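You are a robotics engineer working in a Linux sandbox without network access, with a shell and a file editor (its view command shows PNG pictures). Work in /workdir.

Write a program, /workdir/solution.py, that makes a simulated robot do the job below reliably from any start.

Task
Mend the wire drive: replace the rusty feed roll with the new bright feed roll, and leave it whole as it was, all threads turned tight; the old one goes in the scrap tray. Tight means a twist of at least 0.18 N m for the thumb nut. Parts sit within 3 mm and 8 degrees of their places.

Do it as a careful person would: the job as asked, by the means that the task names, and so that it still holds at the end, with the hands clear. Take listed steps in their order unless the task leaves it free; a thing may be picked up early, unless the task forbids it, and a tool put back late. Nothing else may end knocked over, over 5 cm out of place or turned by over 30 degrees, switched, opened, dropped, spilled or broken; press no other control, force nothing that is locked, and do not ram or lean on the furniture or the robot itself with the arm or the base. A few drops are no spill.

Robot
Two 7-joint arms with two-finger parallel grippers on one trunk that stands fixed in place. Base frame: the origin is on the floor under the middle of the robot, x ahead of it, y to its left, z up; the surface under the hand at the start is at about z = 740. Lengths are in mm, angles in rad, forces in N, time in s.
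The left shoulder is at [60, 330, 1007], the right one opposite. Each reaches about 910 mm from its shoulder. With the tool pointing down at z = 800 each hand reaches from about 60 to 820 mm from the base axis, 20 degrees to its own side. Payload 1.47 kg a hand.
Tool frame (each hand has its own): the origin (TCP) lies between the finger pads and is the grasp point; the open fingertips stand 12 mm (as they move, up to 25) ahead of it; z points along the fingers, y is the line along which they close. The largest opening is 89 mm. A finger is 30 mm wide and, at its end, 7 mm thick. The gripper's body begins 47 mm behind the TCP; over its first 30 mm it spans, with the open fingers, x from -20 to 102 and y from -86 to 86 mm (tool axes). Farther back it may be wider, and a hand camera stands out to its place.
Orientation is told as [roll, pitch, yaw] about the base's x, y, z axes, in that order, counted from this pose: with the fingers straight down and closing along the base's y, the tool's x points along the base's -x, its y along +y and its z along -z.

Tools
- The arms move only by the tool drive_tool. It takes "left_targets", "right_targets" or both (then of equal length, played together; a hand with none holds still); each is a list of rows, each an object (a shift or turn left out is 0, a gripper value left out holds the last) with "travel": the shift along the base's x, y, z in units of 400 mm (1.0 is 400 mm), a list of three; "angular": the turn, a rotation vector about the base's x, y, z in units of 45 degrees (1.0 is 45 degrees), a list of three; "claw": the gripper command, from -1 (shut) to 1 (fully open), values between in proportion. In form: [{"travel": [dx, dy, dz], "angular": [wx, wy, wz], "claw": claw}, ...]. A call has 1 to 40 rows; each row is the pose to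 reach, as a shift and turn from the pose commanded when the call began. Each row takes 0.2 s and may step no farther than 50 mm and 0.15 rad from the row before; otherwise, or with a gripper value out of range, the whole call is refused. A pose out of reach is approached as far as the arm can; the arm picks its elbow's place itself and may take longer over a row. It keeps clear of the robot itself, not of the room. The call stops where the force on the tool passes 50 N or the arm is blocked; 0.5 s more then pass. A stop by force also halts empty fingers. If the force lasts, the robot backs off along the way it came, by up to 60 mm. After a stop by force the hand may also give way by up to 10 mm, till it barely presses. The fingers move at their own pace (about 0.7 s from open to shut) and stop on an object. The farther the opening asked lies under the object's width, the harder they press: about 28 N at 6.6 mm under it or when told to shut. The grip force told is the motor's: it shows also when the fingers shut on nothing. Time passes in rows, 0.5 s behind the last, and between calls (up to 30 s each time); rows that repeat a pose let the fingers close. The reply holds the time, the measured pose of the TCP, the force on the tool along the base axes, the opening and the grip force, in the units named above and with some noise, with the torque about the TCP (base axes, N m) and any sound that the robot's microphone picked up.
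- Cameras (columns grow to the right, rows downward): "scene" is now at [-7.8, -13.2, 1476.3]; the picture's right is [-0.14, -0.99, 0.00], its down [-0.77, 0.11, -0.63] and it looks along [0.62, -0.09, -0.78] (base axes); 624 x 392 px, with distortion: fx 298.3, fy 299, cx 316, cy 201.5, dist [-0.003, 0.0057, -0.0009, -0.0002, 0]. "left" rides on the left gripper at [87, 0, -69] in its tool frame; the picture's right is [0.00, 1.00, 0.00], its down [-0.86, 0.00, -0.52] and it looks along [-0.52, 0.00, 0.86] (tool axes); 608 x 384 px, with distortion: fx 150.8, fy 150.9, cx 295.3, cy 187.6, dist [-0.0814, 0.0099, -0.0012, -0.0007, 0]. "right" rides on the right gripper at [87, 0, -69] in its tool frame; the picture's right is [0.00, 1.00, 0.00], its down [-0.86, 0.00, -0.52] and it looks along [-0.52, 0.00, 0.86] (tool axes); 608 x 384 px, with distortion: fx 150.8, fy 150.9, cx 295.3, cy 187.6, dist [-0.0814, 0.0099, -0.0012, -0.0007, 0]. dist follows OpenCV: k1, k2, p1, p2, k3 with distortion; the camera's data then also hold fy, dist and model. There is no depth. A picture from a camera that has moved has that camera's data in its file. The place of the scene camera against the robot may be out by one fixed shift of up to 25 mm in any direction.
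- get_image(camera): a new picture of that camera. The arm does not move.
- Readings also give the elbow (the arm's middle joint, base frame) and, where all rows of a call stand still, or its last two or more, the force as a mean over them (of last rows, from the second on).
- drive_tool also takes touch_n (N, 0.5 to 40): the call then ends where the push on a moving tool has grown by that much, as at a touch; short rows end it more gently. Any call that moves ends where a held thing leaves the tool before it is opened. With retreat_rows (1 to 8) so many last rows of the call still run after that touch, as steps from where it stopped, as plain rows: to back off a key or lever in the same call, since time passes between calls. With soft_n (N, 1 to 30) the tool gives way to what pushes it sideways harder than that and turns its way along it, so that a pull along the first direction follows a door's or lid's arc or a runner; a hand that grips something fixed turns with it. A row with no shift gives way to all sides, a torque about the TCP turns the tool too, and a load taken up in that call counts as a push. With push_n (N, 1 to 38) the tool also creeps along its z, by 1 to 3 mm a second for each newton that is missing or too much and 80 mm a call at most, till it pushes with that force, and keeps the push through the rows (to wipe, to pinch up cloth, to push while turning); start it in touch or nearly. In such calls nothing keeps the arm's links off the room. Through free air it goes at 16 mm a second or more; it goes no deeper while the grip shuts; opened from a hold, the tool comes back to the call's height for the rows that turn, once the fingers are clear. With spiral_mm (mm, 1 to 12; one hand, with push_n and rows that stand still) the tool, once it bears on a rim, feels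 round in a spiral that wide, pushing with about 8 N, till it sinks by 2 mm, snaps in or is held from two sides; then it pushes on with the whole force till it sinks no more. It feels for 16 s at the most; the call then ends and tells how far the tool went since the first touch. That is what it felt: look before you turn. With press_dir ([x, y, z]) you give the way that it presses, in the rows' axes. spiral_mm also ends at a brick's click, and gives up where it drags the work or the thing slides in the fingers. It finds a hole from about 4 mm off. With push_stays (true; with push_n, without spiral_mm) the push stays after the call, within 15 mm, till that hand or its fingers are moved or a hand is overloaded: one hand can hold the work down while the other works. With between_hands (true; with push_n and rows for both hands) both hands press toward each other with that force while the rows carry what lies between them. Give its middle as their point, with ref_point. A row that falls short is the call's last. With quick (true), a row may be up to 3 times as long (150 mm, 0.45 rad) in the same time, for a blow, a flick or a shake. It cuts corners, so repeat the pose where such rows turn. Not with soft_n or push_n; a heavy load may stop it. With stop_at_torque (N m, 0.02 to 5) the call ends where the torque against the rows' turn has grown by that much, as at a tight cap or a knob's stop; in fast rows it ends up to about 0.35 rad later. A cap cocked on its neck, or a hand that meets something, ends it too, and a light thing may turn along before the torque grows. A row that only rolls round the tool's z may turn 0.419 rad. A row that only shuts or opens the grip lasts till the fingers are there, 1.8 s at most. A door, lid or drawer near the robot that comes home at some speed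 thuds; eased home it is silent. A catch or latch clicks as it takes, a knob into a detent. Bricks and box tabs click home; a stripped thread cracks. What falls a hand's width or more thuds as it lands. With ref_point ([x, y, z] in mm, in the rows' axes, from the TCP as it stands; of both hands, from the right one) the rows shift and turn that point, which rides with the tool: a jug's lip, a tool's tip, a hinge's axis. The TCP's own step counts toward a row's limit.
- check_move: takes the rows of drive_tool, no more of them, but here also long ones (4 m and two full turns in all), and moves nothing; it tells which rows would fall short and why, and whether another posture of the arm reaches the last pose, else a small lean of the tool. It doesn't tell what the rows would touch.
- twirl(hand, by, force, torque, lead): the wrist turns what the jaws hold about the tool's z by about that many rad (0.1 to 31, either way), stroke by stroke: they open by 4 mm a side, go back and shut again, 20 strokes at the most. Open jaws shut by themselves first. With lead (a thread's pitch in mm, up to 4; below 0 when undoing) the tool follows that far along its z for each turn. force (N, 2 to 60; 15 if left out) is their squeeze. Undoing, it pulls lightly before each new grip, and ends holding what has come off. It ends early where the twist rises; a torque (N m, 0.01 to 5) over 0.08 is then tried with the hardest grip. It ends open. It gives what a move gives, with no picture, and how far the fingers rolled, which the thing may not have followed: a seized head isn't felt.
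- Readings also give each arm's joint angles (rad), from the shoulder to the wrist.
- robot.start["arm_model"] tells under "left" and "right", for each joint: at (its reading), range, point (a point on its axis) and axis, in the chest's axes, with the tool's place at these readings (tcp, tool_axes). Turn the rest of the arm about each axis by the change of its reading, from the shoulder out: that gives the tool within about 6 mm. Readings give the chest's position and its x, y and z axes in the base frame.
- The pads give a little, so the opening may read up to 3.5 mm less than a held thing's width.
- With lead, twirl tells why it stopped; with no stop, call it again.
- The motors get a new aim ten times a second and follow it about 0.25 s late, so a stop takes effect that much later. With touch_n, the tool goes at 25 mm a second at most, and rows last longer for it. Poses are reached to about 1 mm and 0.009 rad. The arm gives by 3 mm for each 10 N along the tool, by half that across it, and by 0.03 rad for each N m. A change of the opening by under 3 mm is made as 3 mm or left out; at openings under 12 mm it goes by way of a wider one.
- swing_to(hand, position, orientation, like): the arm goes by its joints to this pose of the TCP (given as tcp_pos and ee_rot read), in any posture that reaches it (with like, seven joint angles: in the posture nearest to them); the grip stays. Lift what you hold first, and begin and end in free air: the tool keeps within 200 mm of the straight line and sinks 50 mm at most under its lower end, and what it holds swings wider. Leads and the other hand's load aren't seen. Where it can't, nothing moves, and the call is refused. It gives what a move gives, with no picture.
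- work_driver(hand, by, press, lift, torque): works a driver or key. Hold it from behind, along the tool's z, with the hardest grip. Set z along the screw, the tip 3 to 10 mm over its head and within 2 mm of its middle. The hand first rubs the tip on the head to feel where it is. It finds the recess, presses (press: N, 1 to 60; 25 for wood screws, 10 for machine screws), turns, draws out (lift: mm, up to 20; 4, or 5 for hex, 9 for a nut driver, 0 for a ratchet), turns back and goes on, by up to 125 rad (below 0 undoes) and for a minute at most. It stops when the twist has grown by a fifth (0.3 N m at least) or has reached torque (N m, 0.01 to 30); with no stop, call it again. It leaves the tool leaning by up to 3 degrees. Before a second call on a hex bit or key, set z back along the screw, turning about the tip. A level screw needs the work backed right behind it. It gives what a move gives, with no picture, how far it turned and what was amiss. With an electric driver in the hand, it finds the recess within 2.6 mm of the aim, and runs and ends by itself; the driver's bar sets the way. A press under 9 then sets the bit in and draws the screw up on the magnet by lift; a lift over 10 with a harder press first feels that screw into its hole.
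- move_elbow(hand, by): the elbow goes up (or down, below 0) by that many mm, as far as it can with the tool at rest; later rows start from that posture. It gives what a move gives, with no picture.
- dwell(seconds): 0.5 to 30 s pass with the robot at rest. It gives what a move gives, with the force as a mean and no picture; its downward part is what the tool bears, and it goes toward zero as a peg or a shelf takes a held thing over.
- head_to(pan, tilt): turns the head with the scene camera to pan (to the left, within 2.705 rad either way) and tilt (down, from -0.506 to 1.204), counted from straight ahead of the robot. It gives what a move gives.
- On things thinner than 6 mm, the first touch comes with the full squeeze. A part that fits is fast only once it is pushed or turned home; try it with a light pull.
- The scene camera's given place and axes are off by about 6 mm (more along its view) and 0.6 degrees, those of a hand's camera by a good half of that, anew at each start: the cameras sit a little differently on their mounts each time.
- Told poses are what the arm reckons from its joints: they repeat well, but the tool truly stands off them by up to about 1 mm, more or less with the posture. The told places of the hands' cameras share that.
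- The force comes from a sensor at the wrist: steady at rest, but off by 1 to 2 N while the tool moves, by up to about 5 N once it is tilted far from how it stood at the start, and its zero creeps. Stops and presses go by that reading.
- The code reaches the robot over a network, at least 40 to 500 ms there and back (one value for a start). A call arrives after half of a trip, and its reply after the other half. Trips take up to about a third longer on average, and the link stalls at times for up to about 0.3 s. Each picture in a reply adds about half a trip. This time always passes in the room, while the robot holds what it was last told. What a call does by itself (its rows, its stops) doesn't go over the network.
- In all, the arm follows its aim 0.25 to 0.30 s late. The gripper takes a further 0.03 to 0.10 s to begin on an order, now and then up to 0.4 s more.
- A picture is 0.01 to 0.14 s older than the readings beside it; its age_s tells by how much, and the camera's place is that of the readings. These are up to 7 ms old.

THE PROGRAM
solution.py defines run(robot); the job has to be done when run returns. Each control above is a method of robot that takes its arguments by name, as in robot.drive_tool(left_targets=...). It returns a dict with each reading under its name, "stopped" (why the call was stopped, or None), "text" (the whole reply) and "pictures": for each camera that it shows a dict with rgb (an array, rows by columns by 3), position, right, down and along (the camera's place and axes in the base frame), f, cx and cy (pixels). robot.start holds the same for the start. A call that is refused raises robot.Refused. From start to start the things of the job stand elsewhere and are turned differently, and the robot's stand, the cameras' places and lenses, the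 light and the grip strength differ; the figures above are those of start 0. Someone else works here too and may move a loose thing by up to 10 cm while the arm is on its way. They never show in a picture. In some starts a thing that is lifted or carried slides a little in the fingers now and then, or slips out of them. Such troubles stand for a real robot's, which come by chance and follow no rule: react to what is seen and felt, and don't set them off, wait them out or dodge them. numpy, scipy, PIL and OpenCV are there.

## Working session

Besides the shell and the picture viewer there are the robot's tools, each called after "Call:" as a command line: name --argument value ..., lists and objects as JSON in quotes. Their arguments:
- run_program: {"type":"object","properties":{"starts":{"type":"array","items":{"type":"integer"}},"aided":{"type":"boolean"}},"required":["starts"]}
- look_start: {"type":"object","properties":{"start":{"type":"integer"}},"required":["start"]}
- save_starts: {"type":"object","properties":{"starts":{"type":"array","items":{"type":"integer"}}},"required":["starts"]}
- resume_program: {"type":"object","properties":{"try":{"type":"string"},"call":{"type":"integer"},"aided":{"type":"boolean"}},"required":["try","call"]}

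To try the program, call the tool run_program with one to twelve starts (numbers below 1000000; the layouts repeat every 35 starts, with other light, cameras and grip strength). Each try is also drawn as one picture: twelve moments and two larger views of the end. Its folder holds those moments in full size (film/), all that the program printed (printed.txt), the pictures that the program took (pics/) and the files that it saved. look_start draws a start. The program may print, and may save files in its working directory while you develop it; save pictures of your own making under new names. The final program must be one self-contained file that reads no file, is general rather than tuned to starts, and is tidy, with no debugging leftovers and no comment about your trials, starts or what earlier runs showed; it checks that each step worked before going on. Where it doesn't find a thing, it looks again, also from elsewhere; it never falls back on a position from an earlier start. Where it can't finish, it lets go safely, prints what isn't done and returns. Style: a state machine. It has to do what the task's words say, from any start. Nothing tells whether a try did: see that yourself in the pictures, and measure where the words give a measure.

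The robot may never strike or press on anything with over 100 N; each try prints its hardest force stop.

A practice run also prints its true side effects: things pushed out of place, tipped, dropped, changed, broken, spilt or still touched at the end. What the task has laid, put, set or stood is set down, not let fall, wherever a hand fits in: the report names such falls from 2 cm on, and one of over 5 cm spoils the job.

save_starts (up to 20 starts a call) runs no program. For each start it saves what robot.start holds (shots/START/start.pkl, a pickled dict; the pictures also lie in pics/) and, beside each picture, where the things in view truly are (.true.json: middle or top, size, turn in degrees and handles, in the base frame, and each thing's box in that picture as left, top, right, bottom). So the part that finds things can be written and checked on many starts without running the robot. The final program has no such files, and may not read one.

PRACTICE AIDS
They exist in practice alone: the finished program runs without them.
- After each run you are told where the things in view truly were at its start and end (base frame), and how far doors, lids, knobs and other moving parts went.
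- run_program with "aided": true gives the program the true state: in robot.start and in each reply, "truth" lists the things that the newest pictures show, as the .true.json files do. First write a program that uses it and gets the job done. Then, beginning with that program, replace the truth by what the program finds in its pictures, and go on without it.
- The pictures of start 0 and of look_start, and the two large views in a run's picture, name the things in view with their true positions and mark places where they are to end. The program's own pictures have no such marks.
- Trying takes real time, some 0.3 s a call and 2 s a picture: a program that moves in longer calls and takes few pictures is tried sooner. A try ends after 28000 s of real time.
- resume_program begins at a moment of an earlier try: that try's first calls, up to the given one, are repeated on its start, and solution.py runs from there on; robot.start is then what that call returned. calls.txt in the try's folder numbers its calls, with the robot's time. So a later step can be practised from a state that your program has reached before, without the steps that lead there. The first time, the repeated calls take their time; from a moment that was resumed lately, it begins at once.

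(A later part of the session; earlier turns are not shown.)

```bash
cd /workdir && cat src/a_vision.py src/b_things.py
```

```text
"""Mend the wire drive: swap its rusty feed roll for the new one.

The guard, both thumb nuts, the bridge and one spacer come off and are laid on the table. The
rusty roll goes into the scrap tray, the new one onto its axle, and the rest goes back in reverse.
Lengths are in mm, angles in rad, forces in N. A pose in the plane is [x, y, yaw].
"""
from collections import Counter
from dataclasses import dataclass, field, replace
from enum import Enum, auto
from functools import lru_cache
from itertools import product

import cv2
import numpy as np
from scipy.optimize import least_squares
from scipy.spatial.transform import Rotation

TABLE = 740.0
QUARTER = np.pi / 2


# ------------------------------------------------------------------------------------- geometry

def turned(points, angle):
    """Points of the plane, turned about the origin."""
    c, s = np.cos(angle), np.sin(angle)
    return np.asarray(points, float) @ np.array([[c, s], [-s, c]])


def wrapped(angle, period=2 * np.pi):
    return (angle + period / 2) % period - period / 2


def gap(a, b):
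    """Level distance between two points or poses."""
    return float(np.hypot(a[0] - b[0], a[1] - b[1]))


def grid(centre, half, step):
    """Points of the plane in a rectangle, as rows (x) by columns (y) by 2."""
    axes = [c + step * np.arange(-(h // step), h // step + 1) for c, h in zip(centre, half)]
    return np.stack(np.meshgrid(*axes, indexing='ij'), -1).astype(float)


def lifted(points, z):
    return np.concatenate([points, np.broadcast_to(z, points.shape[:-1])[..., None]], -1)


@dataclass(frozen=True)
class Box:
    """An upright box with rounded corners."""
    size_x: float
    size_y: float
    foot: float
    top: float
    radius: float = 0.0
    x: float = 0.0
    y: float = 0.0
    yaw: float = 0.0

    def at(self, pose, z=0.0):
        x, y = turned([self.x, self.y], pose[2]) + pose[:2]
        return replace(self, x=x, y=y, yaw=self.yaw + pose[2], foot=self.foot + z, top=self.top + z)

    def distance(self, points):
        """Level distance of points from the box's side, below 0 inside."""
        core = np.array([self.size_x, self.size_y]) / 2 - self.radius
        d = abs(turned(points[..., :2] - [self.x, self.y], -self.yaw)) - core
        return np.linalg.norm(np.maximum(d, 0), axis=-1) + np.minimum(d.max(-1), 0) - self.radius

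    def hides(self, eye, points):
        """Whether the box stands between the eye and each point."""
        start = np.append(turned(eye[:2] - [self.x, self.y], -self.yaw), eye[2])
        way = lifted(turned(points[..., :2] - eye[:2], -self.yaw), points[..., 2] - eye[2]) + 1e-9
        low = (np.array([-self.size_x / 2, -self.size_y / 2, self.foot]) - start) / way
        high = (np.array([self.size_x / 2, self.size_y / 2, self.top]) - start) / way
        enter, leave = np.minimum(low, high).max(-1), np.maximum(low, high).min(-1)
        return (enter < leave) & (enter < 1) & (leave > 0)

    def outline(self, step=1.5):
        """Points round the box's side, and the outward normal at each."""
        core = np.array([self.size_x, self.size_y]) / 2 - self.radius
        count = max(1, int(self.radius * QUARTER / step))
        angles = (np.arange(4 * count) + 0.5) * QUARTER / count
        normals = [np.c_[np.cos(angles), np.sin(angles)]]
        points = [np.sign(normals[0]) * core]
        for normal in np.array([[1, 0], [0, 1], [-1, 0], [0, -1]]):
            along = normal[::-1] * core
            count = int(2 * abs(along).max() / step)
            shares = (np.arange(count) + 0.5) * 2 / max(count, 1) - 1
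            points.append(normal * core + shares[:, None] * along)
            normals.append(np.tile(normal, (count, 1)))
        normals = np.vstack(normals)
        points = np.vstack(points) + self.radius * normals
        return turned(points, self.yaw) + [self.x, self.y], turned(normals, self.yaw)

    def hull(self):
        """Points on the box's underside, and on its side for some way up."""
        rim = self.outline(6)[0]
        floor = grid((self.x, self.y), [np.hypot(self.size_x, self.size_y) / 2] * 2, 8).reshape(-1, 2)
        return np.vstack([lifted(floor[self.distance(floor) < 0], self.foot),
                          *(lifted(rim, min(self.foot + rise, self.top)) for rise in (0, 15, 35, 65, 120, 200)
                            if self.foot + rise < self.top + 15)])


def disc(diameter, foot, top):
    return Box(diameter, diameter, foot, top, diameter / 2)


def clearance(points, obstacles):
    """The least distance from points to obstacles; passing over one counts for a little more."""
    return min(np.maximum(box.distance(points), points[:, 2] - box.top + 3).min() for box in obstacles)


def passing_height(boxes, start, end, obstacles, margin=12):
    """The least height at which boxes pass over all obstacles on the way from one pose to another."""
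    poses = np.linspace(start, end, 2 + int(gap(start, end) / 15 + abs(end[2] - start[2]) / 0.15))
    height = -np.inf
    for box in boxes:
        points = box.outline(8)[0]
        swept = np.vstack([turned(points, yaw) + (x, y) for x, y, yaw in poses])
        for obstacle in obstacles:
            if obstacle.top - box.foot + margin > height and obstacle.distance(swept).min() < margin:
                height = obstacle.top - box.foot + margin
    return height


# --------------------------------------------------------------------------------------- seeing

# Mean and spread of each colour's redness, blueness and log brightness, with the table as white.
COLOURS = {
    'green': ((-0.115, -0.01, -1.05), (0.05, 0.06, 0.6)),
    'orange': ((0.24, -0.11, -0.45), (0.07, 0.06, 0.6)),
    'red': ((0.31, 0.0, -0.7), (0.13, 0.06, 0.9)),
    'pink': ((0.08, -0.01, -0.2), (0.035, 0.05, 0.6)),
    'rust': ((0.15, -0.055, -0.75), (0.05, 0.04, 0.6)),
    'blue': ((-0.09, 0.22, -0.6), (0.07, 0.10, 0.7)),
    'brass': ((0.05, -0.14, -0.3), (0.05, 0.07, 0.7)),
    'black': ((0.0, 0.02, -1.45), (0.06, 0.06, 0.5)),
    'steel': ((-0.01, 0.02, 0.0), (0.06, 0.07, 0.7)),
}
# Mixes of red, green and blue that are higher on a thing than round it, for finding its edge.
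TINTS = {
    'green': (-1, 0, 0), 'orange': (1, -1, 0), 'red': (1, -1, 0), 'rust': (1, -1, 0), 'blue': (-1, 0, 1),
    'unblue': (1, 0, -1), 'brass': (0.5, 0.5, -1), 'black': (-0.33, -0.33, -0.33),
}


def finger_reach(width):
    """How far the fingertips stand ahead of the TCP at an opening."""
    return np.interp(width, [20, 37, 55, 70, 89], [25.2, 24.5, 22.2, 18.8, 12.1])


class View:
    """A picture with its camera; for a hand's camera also the hand that hides part of it."""

    def __init__(self, picture, hand=None):
        self.eye = np.array(picture['position'], float) - (hand.camera_offset if hand else 0)
        self.axes = np.array([picture['right'], picture['down'], picture['along']], float)
        self.focal = np.array([picture['f'], picture.get('fy', picture['f'])])
        self.middle = np.array([picture['cx'], picture['cy']])
        self.dist = picture.get('dist', np.zeros(5))
        self.mount = hand.mount if hand else np.zeros(6)
        self.tool = (hand.position, hand.rotation, hand.width) if hand else None
        self.rgb = picture['rgb'].astype(np.float32)
        table = lifted(grid((520, 0), (240, 400), 12), TABLE)
        samples = self.sample(self.rgb, table)[self.sees(table)]
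        if len(samples) < 20:
            samples = self.rgb.reshape(-1, 3)
        light = samples.sum(1)
        self.rgb /= np.median(samples[light >= np.percentile(light, 40)], 0).clip(1)

    def project(self, points):
        """Pixels of points; mount is the camera's shift and turn from its told place."""
        q = (points - self.eye) @ self.axes.T - self.mount[:3]
        q = q @ Rotation.from_rotvec(self.mount[3:]).as_matrix()
        x, y = (np.clip(q[..., i] / np.maximum(q[..., 2], 1), -3, 3) for i in (0, 1))
        k1, k2, p1, p2, k3 = self.dist
        r = x * x + y * y
        gain = 1 + r * (k1 + r * (k2 + r * k3))
        bent = [x * gain + 2 * p1 * x * y + p2 * (r + 2 * x * x),
                y * gain + 2 * p2 * x * y + p1 * (r + 2 * y * y)]
        return np.stack(bent, -1) * self.focal + self.middle

    def sample(self, image, points):
        pixels = self.project(points).astype(np.float32)
        return cv2.remap(image, pixels[..., 0], pixels[..., 1], cv2.INTER_LINEAR)

    def sees(self, points, screens=()):
        """Whether each point is in the picture, hidden neither by the hand nor by a screen."""
        q, pixels = (points - self.eye) @ self.axes.T, self.project(points)
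        seen = (q[..., 2] > 20) & (np.hypot(q[..., 0], q[..., 1]) < 2 * q[..., 2])
        seen &= ((pixels > 8) & (pixels < np.array(self.rgb.shape[1::-1]) - 8)).all(-1)
        for screen in screens:
            seen &= ~screen.hides(self.eye, points)
        if self.tool:
            position, rotation, width = self.tool
            eye, local = (self.eye - position) @ rotation, (points - position) @ rotation
            local[..., 1] = abs(local[..., 1])
            tip = finger_reach(width)
            for part in (Box(34, 18, -60, tip + 3, y=width / 2 + 7),
                         Box(36, 60, -60, tip - 35, y=width / 2 + 30), Box(44, 100, -90, -44)):
                seen &= ~part.hides(eye, local)
        return seen

    def unshaded(self, places, z, screens):
        """Whether each place of a level grid at height z is in view."""
        seen, step = np.uint8(self.sees(lifted(places, z))), places[1, 0, 0] - places[0, 0, 0]
        for screen in screens:
            if screen.top > z:
                rim = screen.outline(8)[0] - self.eye[:2]
                shadow = np.vstack([self.eye[:2] + rim * (self.eye[2] - z) / max(self.eye[2] - height, 10)
                                    for height in (max(screen.foot, z), screen.top)])
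                cells = np.int32(np.round((shadow - places[0, 0]) / step))
                cv2.fillConvexPoly(seen, cv2.convexHull(cells[:, ::-1].copy()), 0)
        return seen > 0

    def channel(self, name, points):
        """How much the picture at a grid of points has of a colour, of 'shade' or of 'detail'."""
        rgb = self.sample(self.rgb, points)
        total = rgb.sum(-1) + 0.1
        red, blue = (rgb[..., 0] - rgb[..., 1]) / total, (rgb[..., 2] - rgb[..., 1]) / total
        light = np.log(total / 3.1)
        if name == 'shade':
            return -light
        if name == 'detail':
            return abs(light - cv2.blur(light, (5, 5)))
        mean, spread = np.float32(COLOURS[name])
        return np.exp(-0.5 * (((np.stack([red, blue, light], -1) - mean) / spread) ** 2).sum(-1))

    def edges(self, tint, points, outward, reach):
        """Where the tint falls most steeply near each outline point: pixel, normal, found."""
        pixels = self.project(points)
        along = self.project(points + lifted(turned(outward, QUARTER), 0)) - pixels
        normals = turned(along, QUARTER) / np.linalg.norm(along, axis=1, keepdims=True).clip(1e-6)
        outside = self.project(points + lifted(outward, 0)) - pixels
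        normals *= np.sign((outside * normals).sum(1, keepdims=True))
        steps = np.arange(-reach - 1.5, reach + 1.51, 0.25)
        line = (pixels[:, None] + steps[:, None] * normals[:, None]).astype(np.float32)
        image = cv2.GaussianBlur(self.rgb @ np.float32(TINTS[tint]), (0, 0), 0.6)
        profile = cv2.remap(image, line[..., 0], line[..., 1], cv2.INTER_CUBIC)
        fall = profile[:, :-6] - profile[:, 6:]
        best = fall[:, 1:-1].argmax(1) + 1
        before, peak, after = (fall[np.arange(len(best)), best + i] for i in (-1, 0, 1))
        shift = np.clip(0.5 * (before - after) / np.minimum(before - 2 * peak + after, -1e-9), -1, 1)
        found = (peak >= before) & (peak >= after) & (peak > 0.04)
        return pixels + (steps[best + 3] + 0.25 * shift)[:, None] * normals, normals, found


@dataclass(frozen=True)
class Blob:
    """A level patch that has more of a channel than a band round it, which begins a margin away."""
    channel: str
    patch: Box
    margin: float = 0.0
    band: float = 0.0
    contrast: float = 0.7
    enclosed: bool = False      # whether the band has less on every side, not just on the whole
    least: float = 0.0          # what it scores even where it does not show

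    @property
    def reach(self):
        return np.hypot(self.patch.size_x, self.patch.size_y) / 2 + self.margin + self.band

    def score(self, values, seen, step, yaw):
        """How well it shows with its middle at each place of a grid."""
        away = replace(self.patch, x=0, y=0, yaw=yaw).distance(grid((0, 0), (self.reach, self.reach), step))

        def mean(mask, needed):
            kernel = np.float32(mask / mask.sum())
            share = cv2.filter2D(seen, -1, kernel)
            return cv2.filter2D(values, -1, kernel) / share.clip(needed), share >= needed
        inside, valid = mean(away <= 0, 0.6)
        if self.band:
            band = abs(away - self.margin - self.band / 2) <= self.band / 2
            outside, enough = mean(band, 0.7 if self.enclosed else 0.3)
            outside = cv2.dilate(inside, np.uint8(band)) if self.enclosed else outside
            inside, valid = inside - outside, valid & enough
        return np.clip(valid * inside / self.contrast, self.least, 2)

    def scores(self, values, seen, step, yaws):
        """How well it shows for a thing at each yaw and each place of a grid."""
        scores, score = [], None
        for yaw in yaws:
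            if score is None or self.patch.size_x != self.patch.size_y:
                score = self.score(values, seen, step, yaw)
            rows, columns = turned([self.patch.x, self.patch.y], yaw) / step
            scores.append(cv2.warpAffine(score, np.array([[1, 0, -columns], [0, 1, -rows]]), score.shape[::-1]))
        return np.array(scores)


def section(views, channel, places, z, screens):
    """What the views agree on of a channel in a level grid at height z, and where enough of them see it."""
    seen = np.array([view.unshaded(places, z, screens) for view in views])
    values = np.array([view.channel(channel, lifted(places, z)) for view in views])
    count = seen.sum(0)
    enough = count >= min(2, len(views))
    agreed = (np.where(seen, values, 9).min(0) + (values * seen).sum(0) / count.clip(1)) / 2
    return np.float32(agreed * enough), np.float32(enough)


def detect(views, blobs, centre, half, heights=(TABLE,), yaws=(0.0,), screens=(), step=2.0):
    """Where in a rectangle all blobs show, standing at one of the heights: (score, pose, z), best first."""
    extent = max(np.hypot(blob.patch.x, blob.patch.y) + blob.reach for blob in blobs)
    places = grid(centre, np.add(half, extent), step)
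    scores = np.ones((len(heights), len(yaws), *places.shape[:2]), np.float32)
    for level, z in zip(scores, heights):
        for blob in blobs:
            values, seen = section(views, blob.channel, places, z + blob.patch.top, screens)
            level *= blob.scores(values, seen, step, yaws) ** (1 / len(blobs))
    best = scores.max((0, 1)) * (abs(places - centre[:2]) <= half).all(-1)
    peaks = (best > 0.3) & (best >= cv2.dilate(best, np.ones((15, 15))))
    found = []
    for i, j in zip(*np.nonzero(peaks)):
        level, turn = np.unravel_index(scores[..., i, j].argmax(), scores.shape[:2])
        found.append((best[i, j], np.append(places[i, j], yaws[turn]), heights[level]))
    return sorted(found, key=lambda entry: -entry[0])


def fit(views, model, guess, spread, reaches=(4, 2, 1.5), screens=()):
    """Fit outlines to the views' edges. model(values) lists (tint, box) for each view.

    Returns the values, and the share of the outlines in view that has an edge on it.
    """
    values = guess = np.array(guess, float)

    def silhouette(view, box, near=None):
        points, outward = box.outline()
        if near is None:
            near = ((view.eye[:2] - points) * outward).sum(1) > 0
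        return lifted(points, np.where(near, box.foot, box.top)), outward, near

    def misfits(trial):
        outlines = model(trial)
        return np.concatenate([
            ((views[i].project(silhouette(views[i], outlines[i][j][1], near)[0]) - pixels) * normals).sum(1)[used]
            for i, j, near, pixels, normals, used in matches])

    def cost(trial, scale):
        off = misfits(trial) / scale
        return np.append(0.3 * np.sign(off) * np.sqrt(np.log1p(off ** 2)), (trial - guess) / spread)

    for reach in reaches:
        matches, in_view = [], 0
        for i, (view, outlines) in enumerate(zip(views, model(values))):
            for j, (tint, box) in enumerate(outlines):
                points, outward, near = silhouette(view, box)
                pixels, normals, found = view.edges(tint, points, outward, reach)
                seen = view.sees(points, [screen for screen in screens if screen.foot > box.top])
                matches.append((i, j, near, pixels, normals, found & seen))
                in_view += seen.sum()
        values = least_squares(cost, values, x_scale=spread, args=(max(0.3, reach / 6),)).x
    return values, (abs(misfits(values)) < 1).sum() / max(in_view, 1)


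# --------------------------------------------------------------------------------------- things

@dataclass(frozen=True)
class Rest:
    """A way in which a part can lie. Heights count from what it lies on."""
    blobs: tuple        # what it is found by
    yaws: tuple         # the yaws that look different
    grip: tuple         # the middle of where the pads take it
    width: float        # between the fingers
    turn: float = 0.0   # from x toward z, to bring it upright; the fingers then close along y, else along x
    alike: int = 1      # how many times in a full turn the rest repeats


@dataclass(frozen=True)
class Kind:
    """A sort of part. Heights count from its own foot."""
    body: tuple         # boxes for the room that it takes, the widest first
    rests: tuple        # the first is upright
    outlines: tuple     # (tint, box): what it is measured by
    opening: float      # of the fingers on the drive
    seat: float         # height of its foot above the table when it is in place
    entry: float        # how much higher it first meets its axle or pins
    proud: float = 0.0  # how much higher it rests there until it is screwed or snapped home

    @property
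    def upright(self):
        return self.rests[0]

    @property
    def round(self):
        return self.body[0].size_x == self.body[0].size_y

    @property
    def length(self):
        return self.body[0].size_y

    @property
    def height(self):
        return self.body[-1].top

    @property
    def hang(self):
        """The height of the TCP while the part is held."""
        return self.upright.grip[2] + FINGER - BITE


FINGER = 25     # how far the shut fingertips stand ahead of the TCP
BITE = 5        # how far they reach past the middle of a grip


def patch(size_x, size_y, z, x=0.0, y=0.0):
    return Box(size_x, size_y, z, z, x=x, y=y)


def spot(diameter, z, x=0.0, y=0.0):
    return Box(diameter, diameter, z, z, diameter / 2, x, y)


def fan(count, span=np.pi):
    return tuple((np.arange(count) - count // 2) * span / count)


def sockets(x, z, contrast, least):
    return tuple(Blob('shade', spot(14, z, x, y), 5, 8, contrast, least=least) for y in (84, -84))


HANDLE = Box(15.3, 30.8, 31.5, 49, 2)
GUARD = Kind((Box(64, 192, 0, 32), HANDLE), (
    Rest((Blob('orange', patch(14, 30, 42), 6, 10), *sockets(0, 14, 0.2, 0.4)), fan(30), (0, 0, 38.5), 16, alike=2),
    Rest((Blob('orange', patch(18, 30, 33, 11), 6, 10), *sockets(-8, 15, 0.25, 0)),
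         fan(60, 2 * np.pi), (21, 0, 35), 31, 0.82),
    Rest((Blob('pink', patch(16, 30, 13, 7), 6, 10), *sockets(-11, 35, 0.8, 0)),
         fan(60, 2 * np.pi), (-15, 84, 39), 16, 1.35),
    Rest((Blob('pink', patch(14, 30, 10), 6, 10), *sockets(0, 40, 0.8, 0)), fan(30), (0, 84, 42), 16, 0.7, 2),
), (('orange', HANDLE),), 36, 100, 15, 1.2)

NUT_RIM = Box(26, 26, 4, 15, 13)
NUT = Kind((disc(27, 0, 15),), (
    Rest((Blob('shade', spot(6, 15), 4.5, 2, 0.4, True), Blob('black', spot(25, 10))),
         fan(1), (0, 0, 9), 26.7, alike=24),
    Rest((Blob('black', patch(14, 24, 13), 3, 8),), fan(12), (0, 0, 13), 26.7, 1.05),
), (('black', NUT_RIM),), 39, 105, 11, 7.5)
NUT_HEADLONG = Rest((), fan(1), (0, 0, 7), 26.7, 1.5, 24)

BRIDGE = Kind((Box(24, 90, 0, 9, 12),), (
    Rest((Blob('blue', Box(22, 88, 6, 6, 11), 5, 8),), fan(20), (0, 0, 6.5), 24, alike=2),
    Rest((Blob('blue', patch(8, 76, 20), 3, 8),), fan(30), (0, 0, 18), 9, alike=2),
), (('blue', Box(23.5, 89, 9, 9, 11.7)), ('unblue', spot(9, 9, y=33)), ('unblue', spot(9, 9, y=-33))), 40, 96, 20)

SPACER = Kind((disc(20, 0, 12),), (
    Rest((Blob('shade', spot(8, 12), 2.5, 3, 0.5), Blob('brass', spot(20, 10), 4, 8, 0.5)),
         fan(1), (0, 0, 7), 20, alike=24),
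    Rest((Blob('brass', patch(11, 18, 10), 3, 8),), fan(12), (0, 0, 10), 20, 1.05, 2),
), (('brass', spot(20, 12)), ('black', spot(11.3, 12))), 36, 84, 32)

ROLL_BORE = Blob('shade', spot(8, 14), 7, 3, 0.6, True)
RUSTY_ROLL = Kind((disc(37, 0, 14),), (
    Rest((replace(ROLL_BORE, least=0.2), Blob('rust', spot(34, 10), 5, 8)), fan(1), (0, 0, 7), 37, alike=24),
    Rest((Blob('rust', patch(13, 33, 18), 3, 8),), fan(12), (0, 0, 18), 37, 1.05, 2),
), (('rust', spot(35.5, 14)), ('black', spot(10.5, 14))), 48, 70, 46)
BRIGHT_ROLL = replace(RUSTY_ROLL, outlines=(('black', spot(10.5, 14)),), rests=(
    replace(RUSTY_ROLL.rests[0], blobs=(ROLL_BORE, Blob('steel', spot(34, 14)))),
    replace(RUSTY_ROLL.rests[1], blobs=(Blob('detail', patch(14, 28, 30), 6, 8, 0.09), Blob('steel', patch(12, 20, 34)),
                                        Blob('shade', patch(2.5, 14, 36), 1, 3, 0.25, least=0.3)))))

TRAY = Box(100, 120, 0, 30, 10)
TRAY_BLOBS = (Blob('red', Box(90, 110, 22, 22, 10), 15, 15),)
TRAY_FLOOR = 4
TRAY_BODY = (replace(TRAY, top=TRAY_FLOOR), *(Box(4, 120, 0, 30, x=x) for x in (48, -48)),
             *(Box(100, 4, 0, 30, y=y) for y in (58, -58)))

# The drive, from the table's top midway between its axles; x points to its back.
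AXLES = (33.0, -33.0)
GUARD_X = -8.0
PLATE = Box(153.5, 249, 0, 4.7, 2, x=22.8)
DECK = Box(146, 212, 46, 61, x=25)
DRIVE_BLOBS = (Blob('green', patch(18, 236, 4, x=-42), 6, 14, 0.4),
               Blob('orange', patch(14, 30, 142, x=GUARD_X), 10, 10))
PLATE_OUTLINE = ('green', PLATE)
HANDLE_OUTLINE = ('orange', HANDLE.at([GUARD_X, 0, 0], GUARD.seat))
DRIVE_SIDE = (                          # one of its two mirrored halves
    Box(14, 14, 0, 10, 7, -44, 114), Box(14, 14, 0, 10, 7, 89, 114),        # bolts in the plate
    Box(48, 48, 60, 70, 24, y=33), Box(10, 10, 60, 116, 5, y=33),           # gear and axle
    Box(16, 16, 60, 100, 8, GUARD_X, 84), Box(7, 7, 60, 114, 3, GUARD_X, 84),   # post and pin for the guard
    Box(15, 15, 60, 83, x=18.5, y=73), Box(7, 42, 73, 81, x=18.5, y=80),    # wire guide
    Box(28, 92, 60, 78, x=74, y=46), Box(32, 32, 60, 90, 16, 75, 41))       # pressure arm and its roller
DRIVE_BODY = (PLATE, Box(138, 200, 0, 60, 10, x=25), disc(30, 60, 70), Box(30, 40, 0, 60, x=95),
              *(replace(box, y=side * box.y) for box in DRIVE_SIDE for side in (1, -1)))
TABLE_TOP = Box(800, 1300, -40, 0)
LEAFLET = tuple(Box(300, 620, 0, top, x=front + 150) for front, top in ((125, 30), (140, 70), (160, 130), (195, 270)))


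class Place(Enum):
    DRIVE = 'on its axle or pins'
    FITTED = 'fitted to the drive'
    TABLE = 'upright on the table'
    TRAY = 'in the scrap tray'
    HAND = 'in the hand'
    ASTRAY = 'lying askew or hemmed in'
    LOST = 'lost from sight'


@dataclass(frozen=True)
class Sighting:
    score: float
    rest: Rest
    pose: np.ndarray
    z: float


@dataclass(eq=False)
class Part:
    name: str
    kind: Kind
    home: tuple                     # x, y on the drive
    place: Place = Place.DRIVE
    pose: np.ndarray = field(default_factory=lambda: np.zeros(3))   # where it last was off the drive
    seen: Sighting = None           # while it is astray
    misses: list = field(default_factory=list)      # where it was reached for in vain since it last moved

    def missed_at(self, pose):
        return sum(gap(pose, miss) < 12 for miss in self.misses)


def measure(views, kind, pose, z, spread_z=1e-3):
    """The exact pose and height of a part that lies flat, and how well its outlines fit."""
    def model(values):
        return [[(tint, box.at(values, values[3])) for tint, box in kind.outlines]] * len(views)
    values, quality = fit(views, model, np.append(pose, z), np.array([5, 5, 1e-3 if kind.round else 0.2, spread_z]))
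    return values[:3], values[3], quality


def calibrate(views, drive, outlines):
    """The drive's pose and the mount of the views' camera, from outlines of the drive, and how well they fit."""
    def model(values):
        for view in views:
            view.mount = values[3:]
        return [[(tint, box.at(values, TABLE)) for tint, box in outlines]] * len(views)
    spread = np.array([10, 10, 0.1, 3, 3, 5, 0.003, 0.003, 0.003])
    values, quality = fit(views, model, np.append(drive, np.zeros(6)), spread, (14, 10, 7, 5, 3, 2, 1.5),
                          [DECK.at(drive, TABLE)])
    return values[:3], values[3:], quality
```

```bash
cd /workdir && cat src/c_hand.py
```

```text
# --------------------------------------------------------------------------------------- moving

class Trouble(Exception):
    """A step did not work as it should."""


class Dropped(Trouble):
    """The part has left the fingers."""


class Link:
    """The robot, and its latest readings."""

    def __init__(self, robot):
        self.robot, self.readings = robot, robot.start

    def call(self, control, **arguments):
        try:
            reply = getattr(self.robot, control)(**arguments)
        except self.robot.Refused as refusal:
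            raise Trouble(f'{control} was refused: {refusal}') from refusal
        if 'left_tcp_pos' in reply:
            self.readings = reply
        return reply

    def picture(self, camera):
        return self.call('get_image', camera=camera)['pictures'][camera]


def row(shift=(0, 0, 0), turn=0.0, opening=None):
    """A row of drive_tool. The turn is an angle about the vertical, or a rotation vector."""
    angular = turn if np.ndim(turn) else (0, 0, turn)
    entry = {'travel': [float(v) / 400 for v in shift], 'angular': [float(v) / (np.pi / 4) for v in angular]}
    if opening is not None:
        entry['claw'] = float(np.clip(opening / 44.4 - 1, -1, 1))
    return entry


def turning_rows(turn, rise=0.0):
    """Rows that only roll the tool, as it rises by so much."""
    shares = np.linspace(0, 1, int(abs(turn) / 0.41) + 2)[1:]
    return [row((0, 0, share * rise), share * turn) for share in shares]


def attitude(yaw, lean):
    """The tool's turn from straight down: a yaw, then a lean given as a level rotation vector."""
    return Rotation.from_rotvec([*lean, 0]) * Rotation.from_rotvec([0, 0, yaw])


def pitched(yaw, pitch):
    """The lean that pitches the tool about the line along which it closes, its camera upward."""
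    return turned([0, pitch], yaw)


def hand_boxes(opening):
    """The room that a hand takes, from its TCP, at a yaw of 0."""
    return (Box(30, opening + 15, -FINGER, -8), Box(32, opening + 28, -8, 8), Box(36, opening + 60, 8, 35),
            Box(44, opening + 90, 35, 80), Box(90, 56, 45, 100, x=-62), disc(120, 75, 300))


@lru_cache
def hand_hull(opening):
    return np.vstack([box.hull() for box in hand_boxes(opening)])


def hand_points(opening, tcp, yaw, pitch=0.0):
    return attitude(yaw, pitched(yaw, pitch)).apply(hand_hull(opening)) + tcp


class Hand:
    """One arm. aim, yaw and lean are the pose that its tool was last told."""

    STIFFNESS = 1.6         # N for each mm that the aim lies under the tool
    ARM, WRIST = 723, 276   # from the shoulder to the wrist at full stretch, and from there to the TCP
    WRIST_RANGE = 2.7       # the last joint is used this far either way
    POSTURE = [0.0, -0.7, 0.0, 2.3, 0.0, 1.5, -1.5]     # elbow up, all joints far from their ends

    def __init__(self, link, name):
        self.link, self.name = link, name
        self.side = 1 if name == 'left' else -1
        self.shoulder = np.array([60.0, 330.0 * self.side, 1007.0])
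        self.berth = np.array([330.0, 320.0 * self.side, 1080.0])
        self.mount, self.camera_offsets = np.zeros(6), []
        self.offset = np.zeros(3)   # how far the TCP's told place lies off
        self.aim, self.yaw, self.lean = np.zeros(3), 0.0, np.zeros(2)
        self.arrivals = 0           # since the aim was last taken from a reading
        self.parked = False
        self.strained = False       # whether a pose has been out of reach since it was last parked
        self.load = None            # the part in the fingers
        self.hold = np.zeros(3)     # its pose from the TCP, at a yaw of 0
        self.askew = False          # whether it is held in some other way than upright

    def reading(self, key):
        return np.array(self.link.readings[f'{self.name}_{key}'], float)

    @property
    def position(self):
        return self.reading('tcp_pos') - self.offset

    @property
    def pose(self):
        return np.append(self.aim, self.yaw)

    @property
    def rotation(self):
        return Rotation.from_euler('xyz', self.reading('ee_rot')).as_matrix() @ np.diag([-1.0, 1, -1])

    @property
    def axis(self):
        """The way that the fingers were told to point."""
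        return attitude(self.yaw, self.lean).apply([0, 0, -1])

    @property
    def width(self):
        return float(self.reading('width'))

    @property
    def push(self):
        """The upward force on the tool."""
        return self.reading('wrist_force')[2]

    @property
    def camera_offset(self):
        """How far the camera's told place lies off, along the base axes."""
        return np.mean(self.camera_offsets, 0)

    @property
    def load_box(self):
        """The room that the held part takes, from the TCP, at a yaw of 0."""
        kind = self.load.kind
        if self.askew:
            return disc(kind.length + 20 + 2 * np.linalg.norm(self.hold[:2]), -FINGER - kind.height - 12, 0)
        return kind.body[0].at([0, 0, QUARTER], -kind.hang)

    def load_offset(self, yaw):
        """The level way from the TCP to the held part's middle, at a yaw."""
        return turned(self.hold[:2], yaw)

    def reach(self, z):
        """How far from the shoulder the upright tool can stand at a height."""
        return np.sqrt(self.ARM ** 2 - (z + self.WRIST - self.shoulder[2]) ** 2)

    def reaches(self, tcp, axis):
        return np.linalg.norm(tcp - self.WRIST * axis - self.shoulder) < self.ARM

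    def spare_reach(self, point):
        return self.reach(TABLE + 100) - gap(point, self.shoulder)

    def serves(self, point):
        """Whether the hand gets to a point with ease, and clear of the other one at its berth."""
        return self.spare_reach(point) > 20 and gap(point, self.berth * [1, -1, 1]) > 250

    def within_reach(self, point, z):
        """The point at a height, drawn toward the shoulder as far as needed."""
        share = min(1, self.reach(z) / gap(point, self.shoulder))
        return np.append(self.shoulder[:2] + share * (point[:2] - self.shoulder[:2]), z)

    def middle_yaw(self, point):
        """The yaw in the middle of the wrist's range over a point."""
        return np.arctan2(point[1] - self.shoulder[1], point[0] - self.shoulder[0]) + self.side * np.pi

    def can_turn_to(self, yaw, point):
        return abs(yaw - self.middle_yaw(point)) < self.WRIST_RANGE + 0.2

    def wrist_limits(self):
        """The least and the greatest yaw that the wrist allows where it is."""
        middle = self.yaw - self.side * self.reading('joint angles')[6]
        return middle - self.WRIST_RANGE, middle + self.WRIST_RANGE

    @property
    def twisted(self):
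        """Whether the arm has got into a posture that leaves it little room to move."""
        joints = self.reading('joint angles')
        return self.strained or abs(joints[0]) > 1.4 or joints[5] < 0.2

    def look(self):
        picture = self.link.picture(self.name)
        self.camera_offsets.append(picture['position'] - (self.reading('tcp_pos') + self.rotation @ [87, 0, -69]))
        return View(picture, self)

    def take_reading(self, near_yaw):
        """Take the measured pose as the one last told."""
        turn = Rotation.from_euler('xyz', self.reading('ee_rot'))
        self.yaw = near_yaw + wrapped(2 * np.arctan2(*turn.as_quat()[2:]) - near_yaw)
        self.lean = (turn * attitude(-self.yaw, (0, 0))).as_rotvec()[:2]
        self.aim, self.arrivals = self.position, 1

    def park(self):
        """Swing up and aside, out of the scene camera's and the other arm's way."""
        if not self.parked:
            yaw = self.side * QUARTER
            self.link.call('swing_to', hand=self.name, position=list(self.berth + self.offset),
                           orientation=[0, 0, yaw], like=self.POSTURE)
            if np.linalg.norm(self.position - self.berth) > 10:
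                self.take_reading(yaw)
                raise Trouble(f'the {self.name} arm did not get to its rest')
            self.aim, self.yaw, self.lean, self.arrivals = self.berth, yaw, np.zeros(2), 10
            self.parked, self.strained = True, False

    def drive(self, rows, shift=(0, 0, 0), turn=0.0, lean=None, **options):
        """Play rows that end at that shift, turn and lean. Returns whether the call was stopped."""
        self.parked = False
        reply = self.link.call('drive_tool', **{f'{self.name}_targets': rows}, **options)
        stopped, shift = reply['stopped'], np.array(shift, float)
        short = 'out of reach' in reply['text']
        self.strained |= short
        if stopped and 'touch_n' in options and 'on the row' in reply['text'] and not turn:
            self.aim = self.aim + shift * np.dot(self.position - self.aim, shift) / np.dot(shift, shift)
            self.arrivals = min(self.arrivals, 3)
        elif stopped or short:
            self.take_reading(self.yaw + turn / 2)
        else:
            self.aim, self.yaw = self.aim + shift, self.yaw + turn
            self.lean = self.lean if lean is None else lean
        if self.load and self.width < (5 if self.askew else self.load.kind.upright.width - 5):
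            raise Dropped(f'the {self.load.name} has left the fingers')
        if short or (stopped and not options):
            raise Trouble(f'the {self.name} arm was stopped: {stopped or "out of reach"}')
        return bool(stopped)

    def line(self, target, yaw=None, opening=None, lean=None, step=45.0, rest=0, **options):
        """Move in a straight line. Returns whether the move was stopped."""
        shift, turn = target - self.aim, 0.0 if yaw is None else yaw - self.yaw
        tip = np.zeros(2) if lean is None else lean - self.lean
        count = np.ceil(max(np.linalg.norm(shift) / step, np.hypot(turn, np.linalg.norm(tip)) / 0.14, 1))
        undo = attitude(self.yaw, self.lean).inv()
        rows = [row(t * shift, (attitude(self.yaw + t * turn, self.lean + t * tip) * undo).as_rotvec(), opening)
                for t in np.linspace(0, 1, int(min(count, 40 - rest)) + 1)[1:]]
        return self.drive(rows + rows[-1:] * rest, shift, turn, self.lean + tip, **options)

    def arrive(self, target):
        """Check that a move through free air has ended at its target, and make up for what is missing."""
        for _ in range(3):
            miss = self.position - target
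            if np.linalg.norm(miss) < 2.5:
                self.arrivals += 1
                self.aim = target + miss / self.arrivals * (self.arrivals < 6)
                return
            self.aim, self.arrivals = self.position, 1
            self.line(target, rest=1)
        raise Trouble(f'the {self.name} hand does not get to {target.round()}')

    def go(self, target, yaw=None, opening=None, lean=(0, 0)):
        """Move in a straight line through free air."""
        self.line(target, yaw, opening, np.array(lean, float), rest=1)
        self.arrive(target)

    def follow(self, poses, opening=None):
        """Move upright through free air from one [x, y, z, yaw] to the next, resting briefly at each.

        The fingers take the new opening once the first pose is reached.
        """
        if self.lean.any():
            self.go(poses[0][:3])
        track = [(self.pose, None)]
        for index, pose in enumerate(poses):
            last = track[-1][0]
            length, turn = np.linalg.norm((pose - last)[:3]), abs(pose - last)[3]
            span = max(length / (30 if self.load else 45), turn / (0.14 if length > 0.3 else 0.41))
            count = int(np.ceil(span - 0.01))
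            if count or pose is poses[-1]:
                way = [*np.linspace(last, pose, count + 1)[1:], pose]
                track += [(between, opening if index else None) for between in way]
        for first in range(1, len(track), 40):
            steps = [(pose - self.pose, claw) for pose, claw in track[first:first + 40]]
            self.drive([row(step[:3], step[3], claw) for step, claw in steps], steps[-1][0][:3], steps[-1][0][3])
        self.arrive(poses[-1][:3])

    def level(self):
        if self.lean.any():
            self.line(self.aim, lean=np.zeros(2))

    def roll_to(self, yaw):
        self.level()
        turn = yaw - self.yaw
        if abs(turn) > 1e-3:
            rows = turning_rows(turn)
            self.drive(rows + rows[-1:], turn=turn)

    def steady(self, point):
        """Take out what is left between the tool and a point that it was sent over."""
        for _ in range(2):
            miss = np.append(self.position[:2] - point[:2], 0)
            if np.linalg.norm(miss) > 0.8:
                self.line(self.aim - 0.7 * miss, rest=1)

    def feel(self, target, force):
        """Go slowly to a point. Returns whether something met with that force stopped it."""
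        return np.linalg.norm(target - self.aim) > 0.5 and self.line(target, step=4, touch_n=force)

    def feel_to(self, z, force):
        return self.feel(np.append(self.aim[:2], z), force)

    def grip(self, opening):
        self.drive([row(opening=opening)])

    def grasp(self, part, hold, askew=False):
        opening = self.width
        self.grip(0)
        width = self.width
        if not (7 < width < opening - 2 if askew else abs(width - part.kind.upright.width) < 3):
            self.grip(opening)
            raise Trouble(f'the fingers shut to {width} mm on the {part.name}')
        self.load, self.hold, self.askew, part.place = part, np.array(hold, float), askew, Place.HAND

    def release(self, place):
        part, self.load = self.load, None
        part.place = place
        self.grip(self.width + 13 if self.askew else part.kind.opening)

    def press(self, force, rows=None, turn=0.0, **options):
        """Push down with a force, standing still or through rows, then take the push off again.

        Returns the reply's text.
        """
        idle = self.push
        self.drive(rows or [row()] * 3, turn=turn, push_n=force, **options)
        report = self.link.readings['text']
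        for _ in range(4):
            self.aim = self.position
            if self.push - idle < 1.5:
                break
            self.line(self.aim + [0, 0, (self.push - idle) / self.STIFFNESS], rest=2)
        self.aim, self.arrivals = self.position, 1
        return report
```

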